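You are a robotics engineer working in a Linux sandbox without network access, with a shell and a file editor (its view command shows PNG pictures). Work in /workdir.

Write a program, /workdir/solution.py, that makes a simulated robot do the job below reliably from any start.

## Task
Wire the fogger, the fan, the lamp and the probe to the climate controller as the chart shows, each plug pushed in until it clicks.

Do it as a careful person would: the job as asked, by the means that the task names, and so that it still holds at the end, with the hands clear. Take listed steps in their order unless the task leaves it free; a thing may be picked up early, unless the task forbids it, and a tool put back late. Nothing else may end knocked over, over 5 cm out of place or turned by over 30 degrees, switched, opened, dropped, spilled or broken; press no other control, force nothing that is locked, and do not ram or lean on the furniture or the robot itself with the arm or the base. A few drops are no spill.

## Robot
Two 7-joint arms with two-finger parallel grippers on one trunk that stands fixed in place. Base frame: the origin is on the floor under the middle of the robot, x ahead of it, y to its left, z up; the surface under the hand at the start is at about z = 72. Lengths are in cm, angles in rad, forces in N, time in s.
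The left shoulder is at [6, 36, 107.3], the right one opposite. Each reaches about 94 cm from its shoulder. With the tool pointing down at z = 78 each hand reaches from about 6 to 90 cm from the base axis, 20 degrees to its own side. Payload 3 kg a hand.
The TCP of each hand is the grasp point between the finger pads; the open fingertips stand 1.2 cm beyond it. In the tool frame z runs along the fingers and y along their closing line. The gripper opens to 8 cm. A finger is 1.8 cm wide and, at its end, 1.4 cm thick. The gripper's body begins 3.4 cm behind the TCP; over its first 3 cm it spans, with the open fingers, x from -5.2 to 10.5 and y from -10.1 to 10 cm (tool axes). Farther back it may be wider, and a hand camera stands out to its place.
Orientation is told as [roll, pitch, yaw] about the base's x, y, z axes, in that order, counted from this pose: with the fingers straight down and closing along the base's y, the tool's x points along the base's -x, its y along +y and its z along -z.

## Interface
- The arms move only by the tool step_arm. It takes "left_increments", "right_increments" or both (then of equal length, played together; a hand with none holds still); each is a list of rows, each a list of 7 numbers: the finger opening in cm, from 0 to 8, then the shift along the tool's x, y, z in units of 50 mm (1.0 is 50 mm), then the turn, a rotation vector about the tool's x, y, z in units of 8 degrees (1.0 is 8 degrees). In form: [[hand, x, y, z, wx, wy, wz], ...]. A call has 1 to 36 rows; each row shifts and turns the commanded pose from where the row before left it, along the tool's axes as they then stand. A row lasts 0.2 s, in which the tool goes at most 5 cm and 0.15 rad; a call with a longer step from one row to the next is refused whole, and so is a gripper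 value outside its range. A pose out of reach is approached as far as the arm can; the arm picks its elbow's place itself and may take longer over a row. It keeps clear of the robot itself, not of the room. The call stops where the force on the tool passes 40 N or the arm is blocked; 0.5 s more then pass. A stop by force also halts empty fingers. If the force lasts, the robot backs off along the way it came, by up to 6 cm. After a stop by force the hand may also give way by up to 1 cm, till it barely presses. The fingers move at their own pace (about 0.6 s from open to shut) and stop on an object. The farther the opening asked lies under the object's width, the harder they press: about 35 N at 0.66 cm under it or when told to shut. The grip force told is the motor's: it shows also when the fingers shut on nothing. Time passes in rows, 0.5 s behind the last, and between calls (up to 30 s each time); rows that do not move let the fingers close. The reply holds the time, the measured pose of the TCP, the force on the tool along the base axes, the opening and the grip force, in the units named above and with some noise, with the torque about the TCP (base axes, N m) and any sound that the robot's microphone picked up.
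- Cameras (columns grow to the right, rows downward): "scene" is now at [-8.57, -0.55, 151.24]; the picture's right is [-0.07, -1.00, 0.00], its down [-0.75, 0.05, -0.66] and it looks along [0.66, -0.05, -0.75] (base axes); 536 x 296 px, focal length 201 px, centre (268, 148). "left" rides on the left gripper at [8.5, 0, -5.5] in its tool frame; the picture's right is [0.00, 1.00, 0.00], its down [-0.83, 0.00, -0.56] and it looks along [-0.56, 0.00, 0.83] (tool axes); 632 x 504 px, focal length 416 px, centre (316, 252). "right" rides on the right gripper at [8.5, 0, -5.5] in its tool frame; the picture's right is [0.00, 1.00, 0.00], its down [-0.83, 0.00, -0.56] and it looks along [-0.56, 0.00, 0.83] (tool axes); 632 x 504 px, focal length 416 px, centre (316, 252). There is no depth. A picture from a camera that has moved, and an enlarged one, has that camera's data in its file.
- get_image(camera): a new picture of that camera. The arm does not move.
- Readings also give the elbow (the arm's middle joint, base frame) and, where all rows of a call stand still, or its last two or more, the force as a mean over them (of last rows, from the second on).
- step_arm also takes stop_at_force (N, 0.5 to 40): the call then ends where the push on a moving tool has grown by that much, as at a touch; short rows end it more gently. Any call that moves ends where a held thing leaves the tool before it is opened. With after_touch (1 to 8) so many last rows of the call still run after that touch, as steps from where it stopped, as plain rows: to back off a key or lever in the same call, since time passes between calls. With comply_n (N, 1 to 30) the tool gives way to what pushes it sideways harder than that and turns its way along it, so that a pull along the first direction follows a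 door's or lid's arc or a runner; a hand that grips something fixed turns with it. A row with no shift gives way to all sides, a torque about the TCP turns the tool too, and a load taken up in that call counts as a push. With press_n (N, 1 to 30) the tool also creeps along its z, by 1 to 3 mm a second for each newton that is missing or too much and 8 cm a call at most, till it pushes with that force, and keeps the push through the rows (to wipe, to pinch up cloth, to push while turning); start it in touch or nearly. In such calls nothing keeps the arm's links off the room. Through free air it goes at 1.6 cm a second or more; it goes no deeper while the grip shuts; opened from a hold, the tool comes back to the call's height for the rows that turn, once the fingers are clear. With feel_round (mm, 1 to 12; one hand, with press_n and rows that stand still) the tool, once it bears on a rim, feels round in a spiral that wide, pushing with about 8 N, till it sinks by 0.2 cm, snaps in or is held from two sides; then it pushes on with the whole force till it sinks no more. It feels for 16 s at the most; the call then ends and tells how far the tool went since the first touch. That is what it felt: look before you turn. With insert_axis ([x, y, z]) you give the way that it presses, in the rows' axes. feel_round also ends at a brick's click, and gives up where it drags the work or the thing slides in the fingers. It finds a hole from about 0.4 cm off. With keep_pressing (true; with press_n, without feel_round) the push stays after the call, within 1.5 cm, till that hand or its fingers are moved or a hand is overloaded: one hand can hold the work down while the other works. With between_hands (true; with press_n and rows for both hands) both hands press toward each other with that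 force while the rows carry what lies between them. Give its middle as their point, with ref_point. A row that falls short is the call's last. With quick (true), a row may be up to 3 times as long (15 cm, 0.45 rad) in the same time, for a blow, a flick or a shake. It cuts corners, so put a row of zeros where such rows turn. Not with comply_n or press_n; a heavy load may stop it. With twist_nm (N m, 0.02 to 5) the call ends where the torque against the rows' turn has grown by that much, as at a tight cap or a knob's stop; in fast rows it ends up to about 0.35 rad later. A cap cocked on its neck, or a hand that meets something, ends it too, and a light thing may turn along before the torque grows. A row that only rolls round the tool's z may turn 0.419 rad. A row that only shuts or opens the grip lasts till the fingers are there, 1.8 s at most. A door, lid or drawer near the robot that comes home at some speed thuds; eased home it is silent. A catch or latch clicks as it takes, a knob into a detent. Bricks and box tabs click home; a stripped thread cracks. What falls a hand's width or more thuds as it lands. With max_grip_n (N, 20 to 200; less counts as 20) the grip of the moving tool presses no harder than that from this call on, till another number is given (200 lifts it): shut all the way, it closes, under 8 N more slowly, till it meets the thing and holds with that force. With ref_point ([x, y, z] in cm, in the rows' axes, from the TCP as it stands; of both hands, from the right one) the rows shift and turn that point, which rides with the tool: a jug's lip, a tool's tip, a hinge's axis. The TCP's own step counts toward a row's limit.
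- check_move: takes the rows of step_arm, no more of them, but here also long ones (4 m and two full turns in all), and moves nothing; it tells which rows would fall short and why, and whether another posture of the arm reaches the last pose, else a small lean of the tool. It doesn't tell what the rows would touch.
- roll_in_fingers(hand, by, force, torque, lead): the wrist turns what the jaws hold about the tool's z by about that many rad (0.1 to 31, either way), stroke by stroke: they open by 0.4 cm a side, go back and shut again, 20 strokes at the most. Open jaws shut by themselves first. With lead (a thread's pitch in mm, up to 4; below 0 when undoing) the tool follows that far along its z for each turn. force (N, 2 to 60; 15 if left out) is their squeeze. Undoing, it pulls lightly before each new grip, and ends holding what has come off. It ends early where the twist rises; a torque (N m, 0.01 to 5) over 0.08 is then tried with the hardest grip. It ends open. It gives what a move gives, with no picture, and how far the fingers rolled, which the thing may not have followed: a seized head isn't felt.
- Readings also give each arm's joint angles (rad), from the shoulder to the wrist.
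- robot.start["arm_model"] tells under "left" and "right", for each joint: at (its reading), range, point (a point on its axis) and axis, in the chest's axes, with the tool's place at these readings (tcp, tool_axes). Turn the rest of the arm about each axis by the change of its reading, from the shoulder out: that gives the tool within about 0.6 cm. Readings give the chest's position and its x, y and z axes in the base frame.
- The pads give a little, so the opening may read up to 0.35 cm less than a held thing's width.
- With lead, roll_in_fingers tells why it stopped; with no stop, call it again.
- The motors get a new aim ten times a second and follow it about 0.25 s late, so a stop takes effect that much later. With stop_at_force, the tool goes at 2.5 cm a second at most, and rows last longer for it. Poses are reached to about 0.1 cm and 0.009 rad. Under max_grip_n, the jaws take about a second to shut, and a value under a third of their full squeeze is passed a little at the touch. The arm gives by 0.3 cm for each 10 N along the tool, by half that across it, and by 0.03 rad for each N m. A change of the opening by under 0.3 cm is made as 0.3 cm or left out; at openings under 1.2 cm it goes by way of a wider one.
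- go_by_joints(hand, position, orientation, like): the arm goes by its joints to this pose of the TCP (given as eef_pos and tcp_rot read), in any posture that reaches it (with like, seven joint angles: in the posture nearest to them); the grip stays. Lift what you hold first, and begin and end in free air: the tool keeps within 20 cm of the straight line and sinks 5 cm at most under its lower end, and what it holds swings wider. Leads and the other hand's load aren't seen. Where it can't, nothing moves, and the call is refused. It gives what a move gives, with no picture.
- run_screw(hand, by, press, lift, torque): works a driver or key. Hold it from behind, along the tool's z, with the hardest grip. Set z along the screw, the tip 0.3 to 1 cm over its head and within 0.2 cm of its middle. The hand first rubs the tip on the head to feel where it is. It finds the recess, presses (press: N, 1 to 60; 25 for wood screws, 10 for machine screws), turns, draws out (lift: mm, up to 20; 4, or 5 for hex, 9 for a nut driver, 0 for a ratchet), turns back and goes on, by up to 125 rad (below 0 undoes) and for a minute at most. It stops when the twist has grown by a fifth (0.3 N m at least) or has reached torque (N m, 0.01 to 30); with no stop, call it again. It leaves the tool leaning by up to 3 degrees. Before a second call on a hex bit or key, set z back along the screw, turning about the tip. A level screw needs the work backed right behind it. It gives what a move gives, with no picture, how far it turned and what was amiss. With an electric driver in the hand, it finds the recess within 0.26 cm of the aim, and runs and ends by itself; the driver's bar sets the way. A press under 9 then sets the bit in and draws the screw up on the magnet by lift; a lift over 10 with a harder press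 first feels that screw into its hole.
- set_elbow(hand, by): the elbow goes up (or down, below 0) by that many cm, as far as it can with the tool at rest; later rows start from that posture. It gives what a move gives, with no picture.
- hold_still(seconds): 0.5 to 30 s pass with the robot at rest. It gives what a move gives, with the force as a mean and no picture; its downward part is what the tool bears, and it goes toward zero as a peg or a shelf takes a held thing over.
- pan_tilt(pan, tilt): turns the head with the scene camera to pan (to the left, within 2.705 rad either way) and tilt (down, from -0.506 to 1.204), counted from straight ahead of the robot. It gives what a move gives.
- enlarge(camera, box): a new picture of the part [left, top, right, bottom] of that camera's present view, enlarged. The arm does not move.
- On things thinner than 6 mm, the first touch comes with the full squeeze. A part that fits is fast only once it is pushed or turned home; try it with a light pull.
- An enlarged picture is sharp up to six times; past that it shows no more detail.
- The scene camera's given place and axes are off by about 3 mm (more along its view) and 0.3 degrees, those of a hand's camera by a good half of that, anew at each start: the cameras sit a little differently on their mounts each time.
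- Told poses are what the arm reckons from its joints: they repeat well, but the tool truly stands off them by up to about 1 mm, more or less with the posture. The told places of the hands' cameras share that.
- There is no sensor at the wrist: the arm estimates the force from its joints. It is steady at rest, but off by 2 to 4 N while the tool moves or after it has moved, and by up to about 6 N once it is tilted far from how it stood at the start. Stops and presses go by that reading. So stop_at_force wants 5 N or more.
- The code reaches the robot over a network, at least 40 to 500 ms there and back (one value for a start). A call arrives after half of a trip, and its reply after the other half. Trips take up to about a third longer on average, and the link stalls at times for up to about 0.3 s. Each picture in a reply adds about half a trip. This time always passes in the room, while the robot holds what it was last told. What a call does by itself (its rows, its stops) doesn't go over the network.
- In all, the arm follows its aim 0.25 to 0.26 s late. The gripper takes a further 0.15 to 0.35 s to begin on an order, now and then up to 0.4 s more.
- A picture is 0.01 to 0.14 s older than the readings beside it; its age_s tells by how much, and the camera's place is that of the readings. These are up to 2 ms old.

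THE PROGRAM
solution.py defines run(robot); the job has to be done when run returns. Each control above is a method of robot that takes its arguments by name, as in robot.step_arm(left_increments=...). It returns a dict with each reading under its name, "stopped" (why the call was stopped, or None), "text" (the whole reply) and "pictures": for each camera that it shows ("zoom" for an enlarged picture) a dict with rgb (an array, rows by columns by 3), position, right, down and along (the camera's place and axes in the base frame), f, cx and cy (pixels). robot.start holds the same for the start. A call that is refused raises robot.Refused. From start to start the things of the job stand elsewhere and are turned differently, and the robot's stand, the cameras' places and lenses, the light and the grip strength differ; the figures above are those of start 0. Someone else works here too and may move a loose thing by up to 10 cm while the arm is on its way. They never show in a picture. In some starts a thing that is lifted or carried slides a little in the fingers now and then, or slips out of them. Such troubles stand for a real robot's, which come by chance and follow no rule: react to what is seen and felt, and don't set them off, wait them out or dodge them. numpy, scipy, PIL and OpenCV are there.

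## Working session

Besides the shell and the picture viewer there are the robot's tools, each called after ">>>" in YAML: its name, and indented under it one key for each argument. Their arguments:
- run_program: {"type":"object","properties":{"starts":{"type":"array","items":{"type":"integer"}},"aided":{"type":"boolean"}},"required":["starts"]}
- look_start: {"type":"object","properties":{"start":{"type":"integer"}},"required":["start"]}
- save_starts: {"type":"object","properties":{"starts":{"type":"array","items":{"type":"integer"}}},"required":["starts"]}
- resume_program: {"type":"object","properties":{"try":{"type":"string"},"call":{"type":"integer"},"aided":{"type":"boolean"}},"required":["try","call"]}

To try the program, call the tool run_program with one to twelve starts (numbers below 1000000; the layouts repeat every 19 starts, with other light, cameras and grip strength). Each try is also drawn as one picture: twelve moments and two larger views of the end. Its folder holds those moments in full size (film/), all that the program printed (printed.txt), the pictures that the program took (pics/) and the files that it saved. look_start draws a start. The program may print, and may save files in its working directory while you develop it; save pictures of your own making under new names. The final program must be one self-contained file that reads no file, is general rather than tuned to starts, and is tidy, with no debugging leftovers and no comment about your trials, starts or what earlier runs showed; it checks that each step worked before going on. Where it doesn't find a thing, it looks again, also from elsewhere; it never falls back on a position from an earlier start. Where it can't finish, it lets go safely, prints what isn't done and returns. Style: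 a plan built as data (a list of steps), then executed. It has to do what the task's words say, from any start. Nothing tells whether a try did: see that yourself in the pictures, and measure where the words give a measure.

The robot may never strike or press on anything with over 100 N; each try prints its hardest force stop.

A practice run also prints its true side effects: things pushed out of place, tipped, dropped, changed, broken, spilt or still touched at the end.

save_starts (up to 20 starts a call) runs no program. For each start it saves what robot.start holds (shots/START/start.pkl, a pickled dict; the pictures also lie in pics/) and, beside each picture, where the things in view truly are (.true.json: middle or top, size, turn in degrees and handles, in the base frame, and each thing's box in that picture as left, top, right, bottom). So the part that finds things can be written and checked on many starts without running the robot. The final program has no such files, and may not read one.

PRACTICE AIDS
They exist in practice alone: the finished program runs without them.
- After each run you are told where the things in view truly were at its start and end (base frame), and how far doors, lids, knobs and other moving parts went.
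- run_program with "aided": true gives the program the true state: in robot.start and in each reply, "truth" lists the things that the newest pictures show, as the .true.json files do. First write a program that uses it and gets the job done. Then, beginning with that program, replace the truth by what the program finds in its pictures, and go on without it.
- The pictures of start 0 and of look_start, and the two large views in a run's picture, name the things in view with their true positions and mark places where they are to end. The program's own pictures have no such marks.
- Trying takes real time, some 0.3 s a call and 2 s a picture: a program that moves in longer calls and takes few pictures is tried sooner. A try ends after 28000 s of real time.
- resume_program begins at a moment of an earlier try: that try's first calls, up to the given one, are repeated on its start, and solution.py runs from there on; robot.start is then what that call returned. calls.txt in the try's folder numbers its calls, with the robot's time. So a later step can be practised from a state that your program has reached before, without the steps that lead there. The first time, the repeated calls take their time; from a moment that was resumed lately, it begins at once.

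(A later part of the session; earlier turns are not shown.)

```bash
cd /workdir; sed -n 1,520p dev/main.py
```

```text
"""Wire the fogger, the fan, the lamp and the probe to the climate controller.

Lengths are in cm and angles in degrees.  Work is planned in the bench frame: its origin lies on
the table under the middle of the controller's face, x runs into the faces, y to the left, z up.
A pose is (x, y, z, heading, roll, tilt).  A hand's heading is the side that its camera is on,
and tilt leans the fingers that way; a plug's heading is the way that its pin points.
"""
from dataclasses import dataclass
from itertools import product

import cv2
import numpy as np
from scipy.ndimage import map_coordinates
from scipy.spatial.transform import Rotation

# The wiring chart: lead, port of the controller, device.  The probe's lead is fixed to it.
CHART = [("blue", "FOG", "fogger"), ("red", "FAN", "fan"), ("yellow", "LIGHT", "lamp"),
         ("green", "PROBE", None)]

# The equipment: y of each socket, and solids as (x from, x to, y from, y to, height).
TABLE_Z = 72.0
SOCKET_Y = {"PROBE": 7.5, "FOG": 2.5, "LIGHT": -2.5, "FAN": -7.5,
            "fogger": -40.0, "lamp": -52.0, "fan": -64.0}
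SOCKET_Z, RING_RADIUS = 4.0, 0.92
PROBE_OUTLET = np.array([0.0, -20.0])
PROBE_TETHER = 33.0
SIDE_WALL_Y = -104.0
SOLIDS = [
    (0, 7, -10.5, 10.5, 11.0),                                                  # controller
    (0, 6, -22.6, -17.4, 6.0), (2.5, 5, -21.2, -18.8, 12.0),                    # probe
    (0, 8, -44.3, -35.7, 7.0), (0.5, 8, -43.5, -36.5, 13.3), (2.8, 5.2, -41.2, -38.8, 16.3),  # fogger
    (0, 7, -55.8, -48.2, 7.0), (2.4, 5, -57.0, -47.0, 18.3),                    # lamp
    (0, 7, -68.3, -59.7, 7.0), (1.6, 5, -68.4, -59.6, 15.9),                    # fan
    (5, 25, -56.0, -10.5, 37.0), (7, 25, -10.5, 6.0, 37.0),                     # room for the chart
]

# A plug, about the middle of its body.
HALF_LENGTH, HALF_WIDTH, EDGE_RADIUS = 1.5, 0.7, 0.26
SLEEVE_END, SLEEVE_RADIUS = -2.65, 0.42
PIN_LENGTH = {"blue": 0.92, "red": 0.92, "yellow": 0.92, "green": 1.32}
CORD_HEIGHT = 0.45

# Pins go in level with the hand at this tilt: its camera then passes over the devices.
PLUGGING_TILT = 45.0
# The pin is offered this far nose up, since the push tips the hand down.
NOSE_UP = 1.0
ARM_GIVE = np.array([0.015, 0.015, 0.03])  # cm per newton, along the tool's axes
LOOKOUT = {"left": np.array([-17.0, -2, 36, 90, 0, 34]), "right": np.array([-17.0, -43, 36, -90, 0, 34])}
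PARKED = {"left": np.array([-17.0, 14, 36, 90, 0, 34]), "right": np.array([-17.0, -59, 36, -90, 0, 34])}
SIDE = {"left": 1, "right": -1}
UP = np.array([0.0, 0.0, 1.0])
FLIP = np.diag([1.0, -1.0, -1.0])


class Setback(Exception):
    """A step did not work as meant and has to be tried afresh."""


# ---------------------------------------------------------------------------------- geometry

def turn(heading, roll=0.0, tilt=0.0):
    return Rotation.from_euler("ZXY", [heading, roll, -tilt], degrees=True).as_matrix()


def angles(matrix, near=0.0):
    heading, roll, dip = Rotation.from_matrix(matrix).as_euler("ZXY", degrees=True)
    return np.array([near + wrap(heading - near), roll, -dip])


def wrap(angle):
    return (angle + 180.0) % 360.0 - 180.0


def ahead(heading):
    return turn(heading)[:, 0]


def tool_axes(pose):
    return turn(*pose[3:]) @ FLIP


def shifted(pose, shift):
    return np.r_[pose[:3] + shift, pose[3:]]


def between(start, end, step=1.0, swing=7.0):
    """Evenly spaced poses after start, up to end."""
    change = end - start
    count = int(np.ceil(max(np.linalg.norm(change[:3]) / step, np.abs(change[3:]).sum() / swing, 1)))
    return [start + change * k / count for k in range(1, count + 1)]


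def block(xs, ys, zs, step):
    """Points on the surface of a box."""
    axes = [np.linspace(a, b, int(np.ceil(abs(b - a) / step)) + 1) for a, b in (xs, ys, zs)]
    grid = np.stack(np.meshgrid(*axes, indexing="ij"), -1)
    inner = np.zeros(grid.shape[:3], bool)
    inner[1:-1, 1:-1, 1:-1] = True
    return grid[~inner]


PALM = np.vstack([
    block((-2, 2), (-10.2, 10.2), (-10, -3.4), 0.8),
    block((-5.2, -3), (-2, 2), (-8.4, -4.6), 0.5),
    block((-1.25, 1.25), (-1.4, 1.4), (-2.5, 0), 0.6) @ turn(0, 0, 34).T + [8.5, 0, -5.5],
    block((-4.4, 4.4), (-4.4, 4.4), (-24, -10.7), 2.2)])
FINGER = np.vstack([block((-0.9, 0.9), (0, 1.4), (-0.8, 1.2), 0.25),
                    block((-1.1, 1.1), (0.2, 2.8), (-3.4, -1.6), 0.5)])


def finger_points(opening):
    finger = FINGER + [0, opening / 2, 0]
    return np.vstack([finger, finger * [1, -1, 1]])


def tip_depth(tilt):
    """How far the lowest edge of the fingertips lies under the TCP."""
    return 1.2 * np.cos(np.radians(tilt)) + 0.9 * np.sin(np.radians(tilt))


def rounded_body():
    ways = block((-1, 1), (-1, 1), (-1, 1), 0.25)
    ways /= np.linalg.norm(ways, axis=1, keepdims=True)
    core = np.array([HALF_LENGTH, HALF_WIDTH, HALF_WIDTH]) - EDGE_RADIUS
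    return np.vstack([ways[(ways * signs >= 0).all(1)] * EDGE_RADIUS + core * signs
                      for signs in product((-1, 1), repeat=3)])


BODY = rounded_body()


@dataclass
class Plug:
    colour: str
    middle: np.ndarray
    axes: np.ndarray
    quality: float = 1.0

    @property
    def heading(self):
        return angles(self.axes)[0]

    def along(self, distance):
        return self.middle + distance * self.axes[:, 0]

    @property
    def tip(self):
        return self.along(HALF_LENGTH + PIN_LENGTH[self.colour])

    def carried(self, origin, axes):
        return Plug(self.colour, origin + axes @ self.middle, axes @ self.axes, self.quality)

    def relative(self, origin, axes):
        return self.carried(-axes.T @ origin, axes.T)


@dataclass(eq=False)
class End:
    """One plug of a lead, with the hand that handles it and the socket that it is meant for."""
    colour: str
    hand: str
    socket: str
    mouth: np.ndarray
    seated: bool = False

    def __str__(self):
        return f"the {self.colour} plug for the {self.socket} socket"

    @property
    def home(self):
        return Plug(self.colour, self.mouth - [HALF_LENGTH, 0, 0], np.eye(3))


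# ------------------------------------------------------------------------------------ vision

class View:
    """A picture with its camera in the bench frame."""

    def __init__(self, picture, origin, axes):
        self.rgb = np.asarray(picture["rgb"], np.float32)
        self.eye = (np.asarray(picture["position"], float) - origin) @ axes
        self.axes = np.array([picture[key] for key in ("right", "down", "along")], float) @ axes
        self.f = picture["f"]
        self.centre = np.array([picture["cx"], picture["cy"]]) - 0.5
        red, green, blue = cv2.split(cv2.GaussianBlur(self.rgb, (0, 0), 0.7))
        warm, cool = np.log((red + 8) / (green + 8)), np.log((blue + 8) / (green + 8))
        self.masks = {"blue": (cool > 0.25) & (warm < -0.2) & (blue > 55),
                      "red": (warm > 0.52) & (red > 55),
                      "green": (warm < -0.25) & (cool < -0.15) & (green > 45),
                      "yellow": (cool < -0.6) & (np.abs(warm - 0.1) < 0.2) & (green > 75)}
        self.metal = np.clip((cool - np.median(cool)) / 0.2, 0, 1) * ~np.any(list(self.masks.values()), axis=0)
        self.contrast = {"blue": blue - red, "red": red - green, "green": green - red,
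                         "yellow": (red + green) / 2 - blue, "ring": blue}

    def project(self, points):
        local = (points - self.eye) @ self.axes.T
        return self.centre + self.f * local[..., :2] / np.maximum(local[..., 2:], 1e-3)

    def scale(self, point):
        """Pixels per cm at a point."""
        return self.f / ((point - self.eye) @ self.axes[2])

    def at_height(self, pixel, z):
        ray = np.r_[(np.asarray(pixel) - self.centre) / self.f, 1.0] @ self.axes
        return self.eye + ray * (z - self.eye[2]) / min(ray[2], -1e-3)

    def shows(self, pixels, border=2):
        return ((pixels > border) & (pixels < np.array(self.rgb.shape[1::-1]) - 1 - border)).all(-1)

    def others(self, colour):
        return np.any([mask for name, mask in self.masks.items() if name != colour], axis=0)


def sample(image, pixels):
    return map_coordinates(image, [pixels[..., 1], pixels[..., 0]], np.float32, order=1, mode="nearest")


def fit_outline(view, contrast, outline, middle, axes, slack, reach):
    """Move a shape till its outline lies where the contrast falls off.

    outline(middle, axes) gives points round the shape in its own axes and which of them count;
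    slack holds how far it may be expected to shift along and turn about those axes.
    Returns its middle, its axes and the share of the outline that lies on an edge.
    """
    stiffness = np.diag((0.1 / np.r_[slack[:3], np.radians(slack[3:])]) ** 2)
    offset, quality = np.zeros(6), 0.0
    for share in (1, 1, 0.6, 0.4, 0.25, 0.15):
        local, usable = outline(middle, axes)
        points = middle + local @ axes.T
        pixels, scale = view.project(points), view.scale(middle)
        usable = usable & view.shows(pixels)
        if scale <= 0 or usable.sum() < 20:
            return middle, axes, 0.0
        normals = (np.roll(pixels, -1, 0) - np.roll(pixels, 1, 0))[:, ::-1] * [1, -1]
        normals /= np.linalg.norm(normals, axis=1, keepdims=True) + 1e-9
        normals *= np.sign((normals * (pixels - pixels.mean(0))).sum())
        span = max(2.5, reach * share * scale)
        steps = np.arange(-span - 1, span + 1.01, 0.5)
        profile = sample(contrast, pixels[:, None] + steps[None, :, None] * normals[:, None])
        fall, steps = profile[:, :-4] - profile[:, 4:], steps[2:-2]
        peak = (fall * np.exp(-0.5 * (steps / span) ** 2)).argmax(1)
        height = fall[np.arange(len(fall)), peak]
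        crest = np.clip(fall - 0.6 * height[:, None], 0, None) * (np.abs(steps - steps[peak, None]) <= 2.5)
        miss = (crest @ steps) / (crest.sum(1) + 1e-9) / scale
        found = usable & (height > max(5.0, 0.25 * np.percentile(height[usable], 75)))
        pull = np.stack([((view.project(points + 0.01 * way) - pixels) * normals).sum(1)
                         for way in axes.T], 1) / (0.01 * scale)
        jacobian = np.hstack([pull, np.cross(local, pull)])
        step, tolerance = np.zeros(6), max(0.015, 0.5 / scale)
        for loose in (12, 6, 3, 1.5, 1):
            weight = found / (1 + ((miss - jacobian @ step) / (loose * tolerance)) ** 2)
            normal = jacobian.T * weight * min(1.0, 0.03 / tolerance) ** 2
            step = np.linalg.solve(normal @ jacobian + stiffness, normal @ miss - stiffness @ offset)
        offset += step
        middle, axes = middle + axes @ step[:3], axes @ Rotation.from_rotvec(step[3:]).as_matrix()
        quality = (found & (np.abs(miss - jacobian @ step) < 2.5 * tolerance)).sum() / usable.sum()
    return middle, axes, quality


def fit_plug(view, guess, slack, reach=0.5):
    hidden = cv2.dilate(view.others(guess.colour).astype(np.uint8), np.ones((5, 5), np.uint8))

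    def outline(middle, axes):
        pixels = view.project(middle + BODY @ axes.T)
        hull = cv2.convexHull(pixels.astype(np.float32), returnPoints=False)[:, 0]
        hull = np.r_[hull, hull[0]]
        length = np.r_[0, np.cumsum(np.linalg.norm(np.diff(pixels[hull], axis=0), axis=1))]
        marks = np.linspace(0, length[-1], 100, endpoint=False)
        local = np.stack([np.interp(marks, length, BODY[hull, k]) for k in range(3)], 1)
        pixels = view.project(middle + local @ axes.T)
        sleeve = view.project(middle + np.outer(np.linspace(-HALF_LENGTH, SLEEVE_END, 6), axes[:, 0]))
        gap = np.linalg.norm(pixels[:, None] - sleeve, axis=2).min(1) / view.scale(middle)
        return local, (gap > SLEEVE_RADIUS + 0.08) & (sample(hidden, pixels) < 0.5)

    return Plug(guess.colour, *fit_outline(view, view.contrast[guess.colour], outline,
                                           guess.middle, guess.axes, slack, reach))


def likeness(view, colour, middles, axes):
    """Up to 1: how well the colour covers a plug's body and sleeve and stops around it, and a pin shows."""
    paint = (view.masks[colour] + 0.5 * view.others(colour)).astype(np.float32)
    parts = [(0.6, paint, product((-1.15, -0.6, 0, 0.6, 1.15), (-0.45, 0, 0.45))),
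             (0.2, paint, product((-1.9, -2.2, -2.5), (0,))),
             (0.2, view.metal, product((1.85, 2.0, 2.15), (0,))),
             (-0.3, paint, product((2.1, 2.4), (-0.3, 0, 0.3))),
             (-0.5, paint, product((-1.2, -0.4, 0.4, 1.2), (-1.3, 1.3)))]
    score, shown = 0.0, True
    for weight, evidence, spots in parts:
        pixels = view.project(middles[..., None, :] + np.array(list(spots)) @ np.swapaxes(axes, -1, -2)[..., :2, :])
        score, shown = score + weight * sample(evidence, pixels).mean(-1), shown & view.shows(pixels).all(-1)
    return score * shown


def lying_plugs(view, colour):
    """The plugs of one colour that lie on the table in this view."""
    mask, others = view.masks[colour], view.others(colour)
    scale = view.scale(view.at_height(view.centre, HALF_WIDTH))
    disc = cv2.getStructuringElement(cv2.MORPH_ELLIPSE, (int(0.8 * scale) | 1,) * 2)
    whole = mask | (cv2.morphologyEx(mask.astype(np.uint8), cv2.MORPH_CLOSE, disc).astype(bool)
                    & cv2.dilate(others.astype(np.uint8), np.ones((3, 3), np.uint8)).astype(bool))
    cores = cv2.distanceTransform(whole.astype(np.uint8), cv2.DIST_L2, 5) > 0.42 * scale
    count, labels = cv2.connectedComponents(cores.astype(np.uint8))
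    turns = np.array([turn(heading) for heading in range(0, 360, 12)])
    plugs = []
    for label in range(1, count):
        pixels = np.argwhere(labels == label)[:, ::-1]
        pixels = pixels[np.random.default_rng(0).permutation(len(pixels))[:150]]
        middles = np.array([view.at_height(pixel, HALF_WIDTH) for pixel in pixels])
        scores = likeness(view, colour, middles[:, None], turns)
        spot, way = np.unravel_index(scores.argmax(), scores.shape)
        if scores.max() < 0.3 or not on_worktop(middles[spot]):
            continue
        plug = fit_plug(view, Plug(colour, middles[spot], turns[way]), (1, 1, 0.01, 0.1, 0.1, 30))
        plug.quality *= likeness(view, colour, plug.middle, plug.axes)
        if plug.quality > 0.3:
            plugs.append(plug)
    plugs.sort(key=lambda plug: -plug.quality)
    return [plug for k, plug in enumerate(plugs)
            if all(np.linalg.norm(plug.middle - better.middle) > 2.5 for better in plugs[:k])]


def held_plug(view, guess):
    """The plug in the fingers.  Its tilt shows poorly from above, so only a large change is believed."""
    plug = fit_plug(view, guess, (0.6, 0.3, 0.3, 0.2, 1.2, 4))
    freed = [fit_plug(view, plug, (0.6, 0.3, 0.4, 0.2, 15, 6))]
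    if plug.quality < 0.55:
        freed += [fit_plug(view, Plug(guess.colour, guess.along(shift), guess.axes @ turn(skew, 0, tilt)),
                           (0.6, 0.3, 0.6, 0.2, 15, 15))
                  for shift, skew, tilt in product((-0.7, 0, 0.7), (-20, 0, 20), (-20, 0, 20))]
    best = max(freed, key=lambda other: other.quality)
    tipped = abs(angles(guess.axes.T @ best.axes)[2]) > 9
    return best if best.quality > plug.quality + (0.0 if tipped else 0.2) else plug


def plug_at_socket(view, end):
    """The end's plug if it sticks in its socket, else None."""
    home = end.home
    middles = np.array([home.along(-out) for out in np.arange(0, 1.1, 0.25)])
    scores = likeness(view, end.colour, middles, home.axes)
    if scores.max() < 0.3:
        return None
    plug = fit_plug(view, Plug(end.colour, middles[scores.argmax()], home.axes), (0.6, 0.4, 0.03, 10, 1, 4), 0.35)
    x, y, _ = plug.middle - home.middle
    return plug if plug.quality > 0.45 and -1.1 < x < 0.5 and abs(y) < 0.55 and abs(plug.heading) < 12 else None


def on_worktop(point):
    x, y, _ = point
    return -42 < x < 8 and -95 < y < 48 and not any(x0 < x and y0 < y < y1 for x0, _, y0, y1, _ in SOLIDS)


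def socket_rings(view):
    """The middles of all pale rings of a socket's size, taken to be at a socket's height."""
    grey = cv2.resize(view.rgb.mean(2), None, fx=2, fy=2, interpolation=cv2.INTER_CUBIC)
    rings = []
    for level in range(60, 215, 12):
        contours, tree = cv2.findContours((grey > level).astype(np.uint8), cv2.RETR_CCOMP, cv2.CHAIN_APPROX_NONE)
        for k, contour in enumerate(contours):
            if tree[0, k, 3] >= 0 or tree[0, k, 2] < 0 or not 40 < len(contour) < 500:
                continue
            centre, size, _ = cv2.fitEllipse(contour)
            area = cv2.contourArea(contour)
            if abs(area - np.pi / 4 * size[0] * size[1]) > 0.03 * area:
                continue
            middle = view.at_height(np.array(centre) / 2 - 0.25, SOCKET_Z)
            radius = np.ptp(contour[:, 0, 0]) / 4 / view.scale(middle)
            if 0.85 < radius / RING_RADIUS < 1.25 and all(np.linalg.norm(middle - ring) > 1 for ring in rings):
                rings.append(middle)
    return rings


def fit_row(rings):
    """Match rings to the row of sockets: its origin and heading, or None."""
    rings, ys = np.array(rings).reshape(-1, 3)[:, :2], np.array(list(SOCKET_Y.values()))
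    best = []
    for first, second, y in product(rings, rings, ys[:4]):
        if first[1] - second[1] > 25:
            left = (first - second) / np.linalg.norm(first - second)
            gaps = np.linalg.norm(first + np.outer(ys - y, left)[:, None] - rings, axis=2)
            pairs = [(ys[k], *rings[gaps[k].argmin()]) for k in range(len(ys)) if gaps[k].min() < 1.2]
            best = max(best, pairs, key=len)
    best = np.array(best).reshape(-1, 3)
    if (best[:, 0] > -20).sum() < 3 or (best[:, 0] < -20).sum() < 2:
        return None
    left, origin = np.polyfit(best[:, 0], best[:, 1:], 1)
    return origin, np.degrees(np.arctan2(-left[0], left[1]))


def fit_ring(view, guess):
    around = np.linspace(0, 2 * np.pi, 80, endpoint=False)
    circle = RING_RADIUS * np.stack([0 * around, np.cos(around), np.sin(around)], 1)
    starts = [guess + [0, y, z] for y, z in product(np.arange(-0.8, 0.81, 0.1), np.arange(-1.2, 1.21, 0.1))]
    rims = view.project(np.array(starts)[:, None, None] + np.stack([0.75 * circle, 1.2 * circle]))
    inner, outer = sample(view.contrast["ring"], rims).mean(2).T
    middle, _, quality = fit_outline(view, view.contrast["ring"], lambda *_: (circle, np.ones(80, bool)),
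                                     starts[(inner - outer).argmax()], np.eye(3), (1, 1, 1, 0.1, 0.1, 0.1), 0.15)
    return middle, quality


# ---------------------------------------------------------------------------------- the table

class Table:
    """Height maps of what stands and lies on the table, to keep the hand clear of it."""
    CELL = 0.1
    CORNER = np.array([-48.0, -100.0])
    SHAPE = (730, 1550)

    def __init__(self, plugs=(), cords=None, seated=()):
        self.plugs, self.cords = list(plugs), cords or {}
        self.fixed = np.zeros(self.SHAPE, np.float32)
        for x0, x1, y0, y1, height in SOLIDS:
            (i0, j0), (i1, j1) = self.cells(np.array([[x0 - 0.45, y0 - 0.6], [x1 + 0.6, y1 + 0.6]]))
            self.fixed[i0:i1, j0:j1] = np.maximum(self.fixed[i0:i1, j0:j1], height + 0.2)
        for end in seated:
            self.draw(self.fixed, end.home, 0.4)
        self.things = self.fixed.copy()
        for plug in self.plugs:
            self.draw(self.things, plug, 0.25)

    @classmethod
    def cells(cls, points):
        return np.clip(np.round((points[..., :2] - cls.CORNER) / cls.CELL), 0, np.array(cls.SHAPE) - 1).astype(int)

    @classmethod
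    def places(cls, mask):
        return np.argwhere(mask) * cls.CELL + cls.CORNER

    @classmethod
    def cords_in(cls, view):
        """For each colour, the cells in which it is seen."""
        rows, columns = np.indices(cls.SHAPE) * cls.CELL + cls.CORNER[:, None, None]
        pixels = view.project(np.dstack([rows, columns, np.full(cls.SHAPE, CORD_HEIGHT / 2)])).astype(np.float32)
        return {colour: (cv2.remap(mask.astype(np.uint8), pixels, None, cv2.INTER_NEAREST) > 0) & (rows < 4)
                for colour, mask in view.masks.items()}

    @classmethod
    def draw(cls, heights, plug, margin):
        nose = HALF_LENGTH + PIN_LENGTH[plug.colour]
        for rear, front, radius in ((SLEEVE_END, 0, SLEEVE_RADIUS), (0, nose, 0.25),
                                    (-HALF_LENGTH, HALF_LENGTH, HALF_WIDTH)):
            corners = [plug.along(x) + y * (radius + margin) * ahead(plug.heading + 90)
                       for x, y in ((rear - margin, -1), (rear - margin, 1), (front + margin, 1), (front + margin, -1))]
            layer = np.zeros_like(heights)
            cv2.fillConvexPoly(layer, cls.cells(np.array(corners))[:, ::-1].astype(np.int32),
                               float(plug.middle[2] + radius))
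            np.maximum(heights, layer, out=heights)

    @classmethod
    def clearance(cls, heights, pose, points):
        """How far points of the tool stay above the map."""
        points = pose[:3] + points @ tool_axes(pose).T
        return (points[:, 2] - heights[tuple(cls.cells(points).T)]).min()

    def admits(self, pose, opening, heights=None):
        heights = self.things if heights is None else heights
        return (self.clearance(heights, pose, PALM) > 0
                and self.clearance(heights, pose, finger_points(opening)) > -0.02)

    def foreign_distance(self, colour):
        """For each cell, the distance to the nearest lead of another colour."""
        taken = np.any([mask for name, mask in self.cords.items() if name != colour], axis=0)
        return cv2.distanceTransform((~taken).astype(np.uint8), cv2.DIST_L2, 3) * self.CELL


@dataclass
class Grasp:
    pose: np.ndarray
    opening: float
    straight: bool
    cost: float


def grasp_pose(plug, heading, tilt, back, lift):
    """The hand with the lowest edge of its fingertips `back` behind the plug's middle."""
    lead = 1.2 * np.sin(np.radians(tilt)) - 0.9 * np.cos(np.radians(tilt)) if tilt > 25 else 0.0
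    x, y, _ = plug.along(-back) - lead * ahead(heading)
    return np.array([x, y, tip_depth(tilt) + lift, heading, 0.0, tilt])


def grasps(table, plug, hand):
    """Ways to take a lying plug, best first.  Only straight ones are fit for plugging it in."""
    side, distance = SIDE[hand], table.foreign_distance(plug.colour)
    options = [(True, PLUGGING_TILT, skew, 0, back) for skew in (0, 8, -8, 15, -15) for back in (0.75, 0.55)]
    options += [(False, tilt, skew, flip, back) for tilt, flip, back in product((45, 20, 0), (0, 180), (0, 0.4, -0.4))
                for skew in (0, 15, -15, 25, -25, 35, -35, 45, -45, 55, -55, 65, -65)]
    found = []
    for straight, tilt, skew, flip, back in options:
        outward = 100 + wrap(side * (plug.heading + skew + flip) - 100)
        if not (0 <= outward <= 170 if tilt > 25 else -20 <= outward <= 215):
            continue
        low = grasp_pose(plug, side * outward, tilt, back, 0.12)
        if table.clearance(table.things, low, PALM) <= 0:
            continue
        opening = next((width for width in (2.5, 3.2, 4.0, 4.8, 5.6, 6.4)
                        if width > 2.2 + abs(skew) / 25 and table.admits(low, width)), None)
        if opening is None:
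            continue
        jaws = low[:3] + block((-0.9, 0.9), (-opening / 2 - 1.4, opening / 2 + 1.4), (1.0, 1.2), 0.2) @ tool_axes(low).T
        jaws = jaws[jaws[:, 2] < CORD_HEIGHT + 0.1]
        crowded = distance[tuple(table.cells(jaws).T)].min() < 0.25
        cost = abs(skew) / 15 + 4 * (not straight) + 2 * bool(flip) + 1.5 * crowded + (45 - tilt) / 45
        cost += abs(back - 0.75 * straight)
        found.append(Grasp(shifted(low, UP * 0.38 * crowded), opening, straight, cost))
    return sorted(found, key=lambda grasp: grasp.cost)


def rakes(table, plug, roll_at):
    """Poses from which shut fingertips can draw the plug or its cord away from the faces."""
    cord = Table.places(table.cords[plug.colour])
    cord = cord[(np.linalg.norm(cord - plug.middle[:2], axis=1) < 35) & (cord[:, 0] < 0)]
    found = []
    for y in plug.middle[1] + np.arange(-30, 30, 0.5):
        lane = cord[np.abs(cord[:, 1] - y) < 1.6]
        if len(lane) < 40:
            continue
        distance = abs(y - plug.along(-1.6)[1])
        on_plug = distance < 1.3
        x = max(plug.middle[0], plug.along(-HALF_LENGTH)[0]) + HALF_WIDTH if on_plug else lane[:, 0].max()
        for gap in (0.9, 0.6, 0.35):
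            lift = max(0.55, 1.45 - gap) if on_plug else 0.05
```

```bash
cd /workdir; sed -n 520,1109p dev/main.py
```

```text
            lift = max(0.55, 1.45 - gap) if on_plug else 0.05
            roll = roll_at(np.array([x, y, 0]))
            pose = np.array([x + gap - 0.2, y, tip_depth(45) + lift + 1.4 * abs(np.sin(np.radians(roll))), 0, roll, 45])
            if table.admits(pose, 0, table.fixed if on_plug else None):
                found.append((distance + 3 * (0.9 - gap), pose, 4.0 if on_plug else min(9.0, 4.5 + distance / 3)))
                break
    return [option[1:] for option in sorted(found, key=lambda option: option[0])]


def segment_distance(points, start, end):
    way = end - start
    share = np.clip(((points - start) * way).sum(-1) / ((way * way).sum(-1) + 1e-9), 0, 1)
    return np.linalg.norm(points - start - share[..., None] * way, axis=-1)


def free_places(table, plug, hand, tether):
    """Spots in the open to lay a plug down, best first; tether is (anchor, length) or None."""
    side = SIDE[hand]
    span = (-4, 26) if hand == "left" else (-70, -36)
    spots = np.array(list(product(np.arange(-28, -15.5), np.arange(*span))), float)
    if tether:
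        spots = spots[np.linalg.norm(spots - tether[0], axis=1) < tether[1]]
    distance = table.foreign_distance(plug.colour)
    room = np.min([distance[tuple(table.cells(spots + [0, side * y]).T)] for y in (-1.5, 0, 2)], axis=0)
    cost = 0.15 * np.linalg.norm(spots - plug.middle[:2], axis=1) + 3 * np.clip(3.2 - room, 0, None)
    trail = plug.middle[:2] - [3, side * 22]
    for other in table.plugs:
        if other.colour != plug.colour:
            cost += 2 * np.clip(3.5 - segment_distance(other.middle[:2], spots, trail), 0, None)
            cost += np.clip(4.5 - segment_distance(other.middle[:2], spots - [0, side * 8], spots + [0, side * 8]), 0, None)
    return spots[np.argsort(cost)]


# -------------------------------------------------------------------------------------- robot

class Rig:
    """The robot's arms and hand cameras, in the bench frame."""

    def __init__(self, robot):
        self.robot, self.state = robot, robot.start
        self.origin, self.axes = np.array([0.0, 0.0, TABLE_Z]), np.eye(3)
        self.headings = {hand: 180.0 * side for hand, side in SIDE.items()}
        self.openings = {hand: 8.0 for hand in SIDE}
        self.bench_known = False

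    def set_bench(self, origin, heading):
        self.origin, self.axes = np.r_[origin, TABLE_Z], turn(heading)
        self.bench_known = True

    def call(self, name, **arguments):
        try:
            reply = getattr(self.robot, name)(**arguments)
        except self.robot.Refused as refusal:
            raise Setback(f"{name} was refused: {refusal}")
        if "left_eef_pos" in reply:
            self.state = reply
            for hand in SIDE:
                self.headings[hand] = self.pose(hand)[3]
        return reply

    def step(self, hand, rows, **options):
        return self.call("step_arm", **{hand + "_increments": rows}, **options)

    def pose(self, hand):
        axes = self.axes.T @ Rotation.from_euler("xyz", self.state[hand + "_tcp_rot"]).as_matrix() @ turn(180)
        return np.r_[(self.state[hand + "_eef_pos"] - self.origin) @ self.axes, angles(axes, self.headings[hand])]

    def is_at(self, hand, pose, distance=1.0, angle=5.0):
        miss = self.pose(hand) - pose
        return np.linalg.norm(miss[:3]) < distance and np.abs(miss[3:]).max() < angle

    def width(self, hand):
        return self.state[hand + "_gripper_width"]

    def joints(self, hand):
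        return np.array(self.state[hand + "_joint angles"])

    def in_base(self, point):
        return self.origin + self.axes @ point

    def rows(self, hand, poses):
        rows, last = [], self.pose(hand)
        for pose in poses:
            axes = tool_axes(last)
            twist = Rotation.from_matrix(axes.T @ tool_axes(pose)).as_rotvec(degrees=True)
            rows.append(np.r_[self.openings[hand], (pose[:3] - last[:3]) @ axes / 5, twist / 8].tolist())
            last = pose
        return rows

    def route(self, hand, waypoints, step, swing=6.5):
        waypoints = [self.pose(hand), *waypoints]
        return [pose for start, end in zip(waypoints, waypoints[1:]) for pose in between(start, end, step, swing)]

    def can_reach(self, hand, *waypoints):
        rows = self.rows(hand, self.route(hand, waypoints, 10.0, 25.0))
        return "every row is in reach" in self.call("check_move", **{hand + "_increments": rows[:36]})["text"]

    def move(self, hand, *waypoints, step=3.0, touch=None):
        """Go through the waypoints.  With touch (N), stop at that force and return True."""
        poses = self.route(hand, waypoints, step)
        options = {"stop_at_force": touch} if touch else {}
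        while poses:
            room = self.elbow_room(hand)
            wary = hand == "right" and (room < 26 or any(abs(pose[3]) < 40 for pose in poses[:16]))
            count = 4 if wary and room < 50 else 8 if wary else 16
            part, poses = poses[:count], poses[count:]
            reply = self.step(hand, self.rows(hand, part), **options)
            if not reply["stopped"] and not self.is_at(hand, part[-1]):
                reply = self.step(hand, self.rows(hand, self.route(hand, part[-1:], step)[:36]), **options)
            if reply["stopped"]:
                if touch and "as much as was asked" in reply["stopped"]:
                    return True
                raise Setback(f"the {hand} arm was stopped: {reply['stopped']}")
            if not self.is_at(hand, part[-1]):
                raise Setback(f"the {hand} arm fell short of its pose")
            if self.elbow_room(hand) < min(16, room - 0.5):
                self.call("set_elbow", hand=hand, by=5)
                raise Setback(f"the {hand} elbow came near the wall")
        return False

    def settle(self, hand, pose):
        if not self.is_at(hand, pose, 0.1, 0.8):
            self.move(hand, pose)

    def go_by_joints(self, hand, pose, like):
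        axes = self.axes @ turn(*pose[3:]) @ turn(180)
        self.headings[hand] = pose[3]
        self.call("go_by_joints", hand=hand, position=self.in_base(pose[:3]).tolist(),
                  orientation=Rotation.from_matrix(axes).as_euler("xyz").tolist(), like=like.tolist())

    def elbow_room(self, hand):
        if not self.bench_known:
            return np.inf
        return (self.state[hand + "_elbow"] - self.origin) @ self.axes[:, 1] - SIDE_WALL_Y

    def grip(self, hand, opening):
        self.openings[hand] = opening
        self.step(hand, [[opening, 0, 0, 0, 0, 0, 0]] * 2)

    def feel_in(self, hand, force, spiral):
        """Push the held plug ahead, feeling round for the hole (spiral in mm).  True if it clicks."""
        way = ahead(0) @ tool_axes(self.pose(hand))
        return clicked(self.step(hand, [[0] * 7] * 10, press_n=force, insert_axis=way.tolist(), feel_round=spiral))

    def rock_in(self, hand, force, pivot, heading, tilt):
        """Push the held plug ahead while turning it about a pivot.  True if it clicks."""
        pose = self.pose(hand)
        axes = tool_axes(pose)
        twist = Rotation.from_matrix(axes.T @ turn(heading, pose[4], tilt) @ FLIP).as_rotvec(degrees=True)
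        count = int(np.linalg.norm(twist) / 1.2) + 1
        rows = [[0, 0, 0, 0, *(twist / count / 8).tolist()]] * count + [[0] * 7] * 3
        return clicked(self.step(hand, rows, press_n=force, insert_axis=(ahead(0) @ axes).tolist(),
                                 ref_point=((pivot - pose[:3]) @ axes).tolist()))

    def ease(self, hand):
        """Take back a push that lasts, so that the hand stays where it is when the fingers open."""
        force = np.array(self.state[hand + "_force"]) @ self.axes @ tool_axes(self.pose(hand))
        if np.linalg.norm(force) > 8:
            self.step(hand, [np.r_[self.openings[hand], 0.85 * force * ARM_GIVE / 5 / 2, 0, 0, 0].tolist()] * 2)

    def look(self, hand):
        return View(self.call("get_image", camera=hand)["pictures"][hand], self.origin, self.axes)

    def look_at(self, hand, view, point, radius):
        """An enlarged picture around a point, from where the view was taken."""
        height, width = view.rgb.shape[:2]
        half = np.array([width / height, 1]) * np.clip(radius * view.scale(point), height / 12, height / 2)
        centre = np.clip(view.project(point), half, [width, height] - half)
        box = [int(round(edge)) for edge in np.r_[centre - half, centre + half]]
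        return View(self.call("enlarge", camera=hand, box=box)["pictures"]["zoom"], self.origin, self.axes)


def clicked(reply):
    heard = [line for line in reply["text"].splitlines() if line.startswith("heard")]
    return any(sound in line for line in heard for sound in ("snap", "click"))


# ---------------------------------------------------------------------------------------- job

class Job:
    def __init__(self, robot):
        self.rig = Rig(robot)
        self.ends = [End(colour, hand, socket, np.array([0.0, SOCKET_Y[socket], SOCKET_Z]))
                     for colour, port, device in CHART
                     for hand, socket in (("left", port), ("right", device)) if socket]
        self.held = {hand: None for hand in SIDE}
        self.postures = {}
        self.table = Table()

    def plan(self):
        return [(self.find_bench,),
                (self.make_room, "left"),
                (self.make_room, "right"),
                *[(self.connect, end) for end in self.ends],
                (self.inspect,)]

    @property
    def seated(self):
        return [end for end in self.ends if end.seated]

    # -- looking

    def find_bench(self):
        """Find the row of sockets, which fixes the bench frame."""
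        rig, rings = self.rig, []
        for x, y, z in ((50, 0, 26), (44, 0, 32), (48, 10, 30), (48, -10, 30)):
            for hand, middle in (("left", 24), ("right", -30)):
                rig.move(hand, np.array([x, middle + y, z, 180 * SIDE[hand], 0, -10]))
                rings += socket_rings(rig.look(hand))
            row = fit_row(rings)
            if row:
                rig.set_bench(*row)
                for hand in ("right", "left"):
                    self.travel(hand, PARKED[hand])
                    self.postures[hand] = rig.joints(hand)
                return
        raise Setback("the sockets were not found")

    def overlook(self, hand, shift=(0, 0, 0)):
        """Park the other hand and look down on this hand's half of the table."""
        for other in SIDE:
            if other != hand and not self.rig.is_at(other, PARKED[other]):
                self.rig.move(other, PARKED[other], step=4.0)
        self.rig.openings[hand] = 8.0
        self.rig.move(hand, shifted(LOOKOUT[hand], shift), step=4.0)
        return self.rig.look(hand)

    def survey(self, hand, shift=(0, 0, 0)):
        view = self.overlook(hand, shift)
        plugs = [plug for colour in view.masks for plug in lying_plugs(view, colour)
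                 if not any(end.colour == colour and np.linalg.norm(
                     view.at_height(view.project(end.home.middle), HALF_WIDTH) - plug.middle) < 2.5
                            for end in self.seated)]
        self.table = Table(plugs, Table.cords_in(view), self.seated)
        return view

    def on_table(self, end):
        side = SIDE[end.hand]
        plugs = [plug for plug in self.table.plugs if plug.colour == end.colour]
        best = max((plug.quality for plug in plugs), default=0)
        return max((plug for plug in plugs if plug.quality > 0.6 * best),
                   key=lambda plug: side * plug.middle[1], default=None)

    def locate(self, end):
        """The plug, lying on the table or hanging in its socket."""
        side = SIDE[end.hand]
        for x, y, z in ((0, 0, 0), (6, -6, -8), (-5, 12, 0), (-10, -6, 0), (7, 6, -10), (0, -12, 4)):
            view = self.survey(end.hand, (x, side * y, z))
            plug = plug_at_socket(view, end) or self.on_table(end)
            if plug:
                return plug
        raise Setback(f"{end} is not to be seen")

    def measure_held(self, hand, view=None):
        """Renew the pose of the held plug in the tool's axes."""
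        rig = self.rig
        if rig.width(hand) < 0.9:
            raise Setback("the plug has slipped out")
        pose = rig.pose(hand)
        guess = self.held[hand].carried(pose[:3], tool_axes(pose))
        plug = held_plug(rig.look_at(hand, view or rig.look(hand), guess.middle, 2.7), guess)
        if plug.quality < 0.4:
            raise Setback("the plug is not to be seen in the fingers")
        self.held[hand] = plug.relative(pose[:3], tool_axes(pose))

    def is_home(self, end, view):
        """Whether the plug sits against its socket's face."""
        plug = plug_at_socket(self.rig.look_at(end.hand, view, end.home.middle, 3.5), end)
        return plug is not None and plug.middle[0] > end.home.middle[0] - 0.45

    # -- moving

    def travel(self, hand, goal, step=3.0, touch=None):
        """Go to a pose by the lowest way that is clear of the devices and within reach."""
        rig, start = self.rig, self.rig.pose(hand)
        routes = [[goal]]
        for rise, back in ((0, 4), (0, 8), (6, 0), (6, 6), (14, 0), (20, 0)):
            z = max(start[2], goal[2], min(start[2], goal[2]) + rise)
            routes.append([np.r_[min(pose[0], max(start[0], goal[0]) - back), pose[1], z, pose[3:]]
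                           for pose in (start, goal)] + [goal])
        for route in routes:
            poses = rig.route(hand, route, 0.8, 3.0)[1:]
            if all(self.table.admits(pose, rig.width(hand), self.table.fixed) for pose in poses) \
                    and rig.can_reach(hand, *route):
                if rig.move(hand, *route, step=step, touch=touch):
                    raise Setback("the lead is caught")
                return
        raise Setback(f"there is no clear way for the {hand} hand")

    def withdraw(self, hand):
        """Take the empty hand up to its lookout and the arm back to its first posture."""
        rig = self.rig
        pose = rig.pose(hand)
        if pose[2] < 9:
            rig.move(hand, shifted(pose, UP * (9 - pose[2])), step=1.5)
        self.travel(hand, LOOKOUT[hand])
        self.unwind(hand)

    def unwind(self, hand):
        if abs(self.rig.joints(hand)[2] - self.postures[hand][2]) > 0.3:
            self.rig.go_by_joints(hand, LOOKOUT[hand], self.postures[hand])

    def recover(self, hand):
        """Lay down whatever the hand holds and clear it, as far as each step can be done."""
        for step in (self.back_off, self.lower, self.release, self.withdraw, self.escape):
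            try:
                step(hand)
            except Setback as setback:
                print("While recovering:", setback)

    def back_off(self, hand):
        pose = self.rig.pose(hand)
        if self.held[hand] and abs(pose[3]) < 25 and pose[0] > -9:
            self.rig.move(hand, shifted(pose, [-9 - pose[0], 0, 0]), step=1.0)

    def lower(self, hand):
        pose = self.rig.pose(hand)
        if self.held[hand] and self.rig.width(hand) > 0.2:
            low = np.r_[pose[:2], tip_depth(pose[5]) + 0.3, pose[3], 0, pose[5]]
            if self.table.admits(low, self.rig.width(hand) + 1.2, self.table.fixed):
                self.rig.move(hand, low, step=1.0, touch=6)

    def release(self, hand):
        if self.held[hand]:
            self.held[hand] = None
            self.rig.grip(hand, min(8.0, max(self.rig.width(hand), 1.4) + 1.2))

    def escape(self, hand):
        """Where no planned way led to the lookout, go straight up and then by the joints."""
        rig, pose = self.rig, self.rig.pose(hand)
        if not rig.is_at(hand, LOOKOUT[hand]):
            if pose[2] < 22:
                rig.move(hand, np.r_[min(pose[0], -12), pose[1], 22, pose[3:]], step=1.5)
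            rig.go_by_joints(hand, LOOKOUT[hand], self.postures[hand])

    def rolls(self, hand, point):
        """Rolls that keep the wrist off its stop and the elbow in, for a hand that faces the row."""
        side = SIDE[hand]
        out = side * self.rig.in_base(point)[1]
        return side * np.array((0, 8) if out < 22 else (15, 8, 0) if out < 43 else (0, -8, 8, -15))

    # -- handling plugs

    def pick(self, end, plug, grasp):
        """Take a lying plug and lift it."""
        rig, hand = self.rig, end.hand
        rig.openings[hand] = grasp.opening
        self.travel(hand, shifted(grasp.pose, UP * 7))
        seen = min(lying_plugs(rig.look(hand), end.colour), default=None,
                   key=lambda other: np.linalg.norm(other.middle - plug.middle))
        if seen is None or np.linalg.norm(seen.middle - plug.middle) > 1.0 or abs(wrap(seen.heading - plug.heading)) > 20:
            raise Setback(f"{end} is no longer where it was")
        pose = shifted(grasp.pose, (seen.middle - plug.middle) * [1, 1, 0])
        pose[3] += np.clip(wrap(seen.heading - plug.heading), -5, 5) * grasp.straight
        rig.move(hand, shifted(pose, UP * 1.8), step=1.3)
        if rig.move(hand, pose, step=0.5, touch=6) and rig.pose(hand)[2] > pose[2] + 0.5:
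            raise Setback(f"the fingers met something beside {end}")
        pose = rig.pose(hand)
        self.held[hand] = seen.relative(pose[:3], tool_axes(pose))
        rig.grip(hand, 0.0)
        if rig.width(hand) < 1.6:
            along = np.sign(seen.axes[:, 0] @ ahead(pose[3])) * ahead(pose[3])
            middle = pose[:3] * [1, 1, 0] + along * ((seen.middle - pose[:3]) @ along) + UP * HALF_WIDTH
            aligned = Plug(end.colour, middle, turn(np.degrees(np.arctan2(along[1], along[0]))))
            self.held[hand] = aligned.relative(pose[:3], tool_axes(pose))
        if not 1.0 < rig.width(hand) < 3.6:
            raise Setback(f"the fingers missed {end}")
        rig.move(hand, shifted(pose, UP * 4.5), step=1.2)
        self.measure_held(hand)

    def fit_to_plug_in(self, hand):
        """Whether the plug sits squarely in the fingers and stands out far enough."""
        plug = self.held[hand].carried(np.zeros(3), turn(0, 0, PLUGGING_TILT) @ FLIP)
        skew, _, tilt = angles(plug.axes)
        return (self.rig.width(hand) < 1.55 and abs(skew) < 7 and abs(tilt) < 8
                and 1.85 < plug.along(HALF_LENGTH)[0] < 3.4 and plug.middle[2] > -1.75)

    def tether(self, end):
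        """The point that the lead's other end is fixed to and how far the plug may go from it."""
        others = [other for other in self.ends if other.colour == end.colour and other is not end]
        if not others:
            return PROBE_OUTLET, PROBE_TETHER
        if others[0].seated:
            y = SOCKET_Y[others[0].socket]
            return np.array([-4.0, y]), abs(y - SOCKET_Y[end.socket]) + 6
        return None

    def lay_down(self, end, plug):
        """Lay the held plug in the open, in line with its cord, and let go."""
        rig, hand, side, tether = self.rig, end.hand, SIDE[end.hand], self.tether(end)
        pose = rig.pose(hand)
        held = self.held[hand].carried(np.zeros(3), tool_axes(pose))
        opening = min(8.0, rig.width(hand) + 1.3)
        rest = Table([other for other in self.table.plugs if other is not plug], None, self.seated)
        for spot in free_places(self.table, plug, hand, tether)[:150]:
            x, y = spot - tether[0] if tether else (0, side)
            swing = wrap(np.degrees(np.arctan2(y, x)) - held.heading)
            heading = side * np.clip(100 + wrap(side * (pose[3] + swing) - 100), 20, 165 if pose[5] > 25 else 210)
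            offset = turn(heading - pose[3]) @ held.middle
            goal = np.r_[spot - offset[:2], max(HALF_WIDTH - offset[2], tip_depth(pose[5]) + 0.1), heading, 0, pose[5]]
            if rest.admits(goal, opening) and rig.can_reach(hand, shifted(goal, UP * 4), goal):
                break
        else:
            raise Setback(f"there is no room to lay down {end}")
        self.travel(hand, shifted(goal, UP * 4), step=1.8, touch=14 if tether else None)
        rig.move(hand, shifted(goal, UP * 1.2), step=1.0)
        rig.move(hand, goal, step=0.5, touch=6)
        self.held[hand] = None
        rig.grip(hand, opening)
        self.withdraw(hand)

    def rake(self, end, plug):
        """Draw a plug that is too near the faces to be gripped out with shut fingertips."""
        rig, hand = self.rig, end.hand
        for pose, pull in rakes(self.table, plug, lambda point: self.rolls(hand, point)[0])[:12]:
            above, drawn = shifted(pose, UP * 3), shifted(pose, [-pull, 0, 0])
            if rig.can_reach(hand, shifted(above, [-4, 0, 3]), above, pose, drawn):
                break
        else:
            raise Setback(f"{end} cannot be got at")
        rig.openings[hand] = 0.0
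        self.travel(hand, shifted(above, [-2, 0, 0]))
        rig.move(hand, above, step=0.5, touch=6)
        pose[0] = min(pose[0], rig.pose(hand)[0])
        rig.move(hand, pose, step=0.5, touch=5)
        pose = rig.pose(hand)
        rig.move(hand, shifted(pose, [-pull, 0, 0]), step=0.5, touch=14)
        self.withdraw(hand)

    def best_grasp(self, end, plug):
        for grasp in grasps(self.table, plug, end.hand)[:10]:
            if self.rig.can_reach(end.hand, shifted(grasp.pose, UP * 7), grasp.pose):
                return grasp
        return None

    def in_the_way(self, end, plug):
        """Whether the leads that go in before this plug would cover it or bar the hand from it."""
        earlier = self.ends[:self.ends.index(end)]
        for colour in {other.colour for other in earlier} - {end.colour}:
            ys = [SOCKET_Y[other.socket] for other in earlier if other.colour == colour]
            if plug.middle[0] > -14.5 and min(ys) - 4 < plug.middle[1] < max(ys) + 4:
                return True
        later = Table([plug], self.table.cords, earlier)
        return not any(grasp.cost < 7 for grasp in grasps(later, plug, end.hand))

    def make_room(self, hand):
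        """Move the plugs that lie close to the devices into the open, the outermost first."""
        ends = [end for end in self.ends if end.hand == hand]
        tries = {end: 0 for end in ends}
        while True:
            self.survey(hand)
            lying = [(end, self.on_table(end)) for end in ends if tries[end] < 4]
            lying = [(end, plug) for end, plug in lying if plug and self.in_the_way(end, plug)]
            if not lying:
                return
            end, plug = min(lying, key=lambda pair: pair[1].middle[0])
            tries[end] += 1
            self.attempt(hand, self.move_out, end, plug)

    def move_out(self, end, plug):
        grasp = self.best_grasp(end, plug)
        if grasp:
            self.pick(end, plug, grasp)
            self.lay_down(end, plug)
        else:
            self.rake(end, plug)

    def plugging_pose(self, end, gap, roll):
        """The hand's pose that puts the held pin in line with the socket, its tip a gap before it."""
        held = self.held[end.hand]
        skew, _, tilt = angles(turn(0, 0, PLUGGING_TILT) @ FLIP @ held.axes)
        pose = np.array([0, 0, 0, -skew, roll, PLUGGING_TILT + np.clip(NOSE_UP - tilt, -3, 6)])
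        return shifted(pose, end.mouth - [gap, 0, 0] - tool_axes(pose) @ held.tip)

    def choose_roll(self, end):
        """The pin is round, so the hand may roll about it."""
        for roll in self.rolls(end.hand, end.mouth):
            stand, near, home = (self.plugging_pose(end, gap, roll) for gap in (4.0, 0.5, -1.5))
            if self.rig.can_reach(end.hand, shifted(stand, UP * 2), near, home):
                return roll
        raise Setback(f"the {end.socket} socket is out of reach")

    def plug_in(self, end, plug):
        """Carry the held plug to its socket and push it in till it clicks."""
        rig, hand = self.rig, end.hand
        roll = self.choose_roll(end)
        for spiral in (3, 6):
            stand = shifted(self.plugging_pose(end, 4.0, roll), UP * 2)
            self.travel(hand, stand, step=1.8, touch=14 if self.tether(end) else None)
            view = rig.look(hand)
            ring, quality = fit_ring(rig.look_at(hand, view, end.mouth, 1.8), end.mouth)
            if quality > 0.5 and np.linalg.norm(ring - [0, SOCKET_Y[end.socket], SOCKET_Z]) < 1.2:
                end.mouth = ring
            self.measure_held(hand, view)
            if not self.fit_to_plug_in(hand):
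                break
            near = self.plugging_pose(end, 0.45, roll)
            rig.move(hand, shifted(near, [-1, 0, 0]), near, step=1.0)
            rig.settle(hand, near)
            if rig.feel_in(hand, 25, spiral) or (rig.pose(hand)[0] > near[0] + 0.65 and self.work_in(end, near)):
                return self.let_go(end)
            rig.move(hand, shifted(rig.pose(hand), [-3, 0, 0]), step=0.7)
        self.lay_down(end, plug)

    def work_in(self, end, pose):
        """Free a pin that binds in its socket by rocking it about the pose under a firm push."""
        click = any(self.rig.rock_in(end.hand, 30, end.mouth, pose[3] + heading, pose[5] + tilt)
                    for heading, tilt in ((0, 0), (0, 5), (0, -6), (3, 0), (-3, 0)))
        self.rig.ease(end.hand)
        return click

    def let_go(self, end):
        """Leave a plug that is pushed in, and see that it stays."""
        rig, hand = self.rig, end.hand
        self.held[hand], end.seated = None, True
        rig.grip(hand, 2.6)
        pose = rig.pose(hand)
        rig.move(hand, shifted(pose, [-1, 0, 2.5]), shifted(pose, [-4.5, 0, 7]), step=1.3)
        end.seated = self.is_home(end, rig.look(hand))
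        self.withdraw(hand)

    def push_home(self, end, plug):
        """Take a plug that hangs in its socket and push it the rest of the way."""
        rig, hand = self.rig, end.hand
        pose = shifted(grasp_pose(plug, 0, PLUGGING_TILT, 0.75, 0.12), UP * (plug.middle[2] - HALF_WIDTH))
        roll = turn(0, self.rolls(hand, end.mouth)[0])
        pose = np.r_[plug.middle + roll @ (pose[:3] - plug.middle), angles(roll @ turn(*pose[3:]))]
        rig.openings[hand] = 2.8
        self.travel(hand, shifted(pose, [-3, 0, 6]))
        rig.move(hand, shifted(pose, [-0.5, 0, 2]), step=1.0)
        rig.move(hand, pose, step=0.5, touch=6)
        self.held[hand] = plug.relative(pose[:3], tool_axes(pose))
        rig.grip(hand, 0.0)
        if rig.width(hand) < 1.0:
            raise Setback(f"the fingers missed {end}")
        self.work_in(end, pose)
        self.let_go(end)

    def connect(self, end):
        for _ in range(8):
            if not end.seated:
                self.attempt(end.hand, self.try_connecting, end)

    def try_connecting(self, end):
        plug = self.locate(end)
        if plug.middle[2] > SOCKET_Z / 2:
            return self.push_home(end, plug)
        grasp = self.best_grasp(end, plug)
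        if grasp is None:
            return self.rake(end, plug)
        self.pick(end, plug, grasp)
        if self.fit_to_plug_in(end.hand):
            self.plug_in(end, plug)
        else:
            self.lay_down(end, plug)

    def inspect(self):
        """Look at every plug once more and put back any that has come out."""
        for rounds_left in (2, 1, 0):
            for hand in ("left", "right"):
                unseen = [end for end in self.seated if end.hand == hand]
                for shift in ((8, 0, -8), (4, -8 * SIDE[hand], -6)):
                    if unseen:
                        view = self.overlook(hand, shift)
                        unseen = [end for end in unseen if not self.is_home(end, view)]
                for end in unseen:
                    end.seated = False
            if len(self.seated) == len(self.ends) or not rounds_left:
                return
            for end in self.ends:
                self.connect(end)

    def attempt(self, hand, action, *arguments):
        try:
            action(*arguments)
        except Setback as setback:
            print("Trying again:", setback)
            self.recover(hand)


def run(robot):
    job = Job(robot)
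    try:
        for step, *arguments in job.plan():
            step(*arguments)
    except Setback as setback:
        print("Giving up:", setback)
    for end in job.ends:
        if not end.seated:
            print(f"Not done: {end} is not plugged in.")
```

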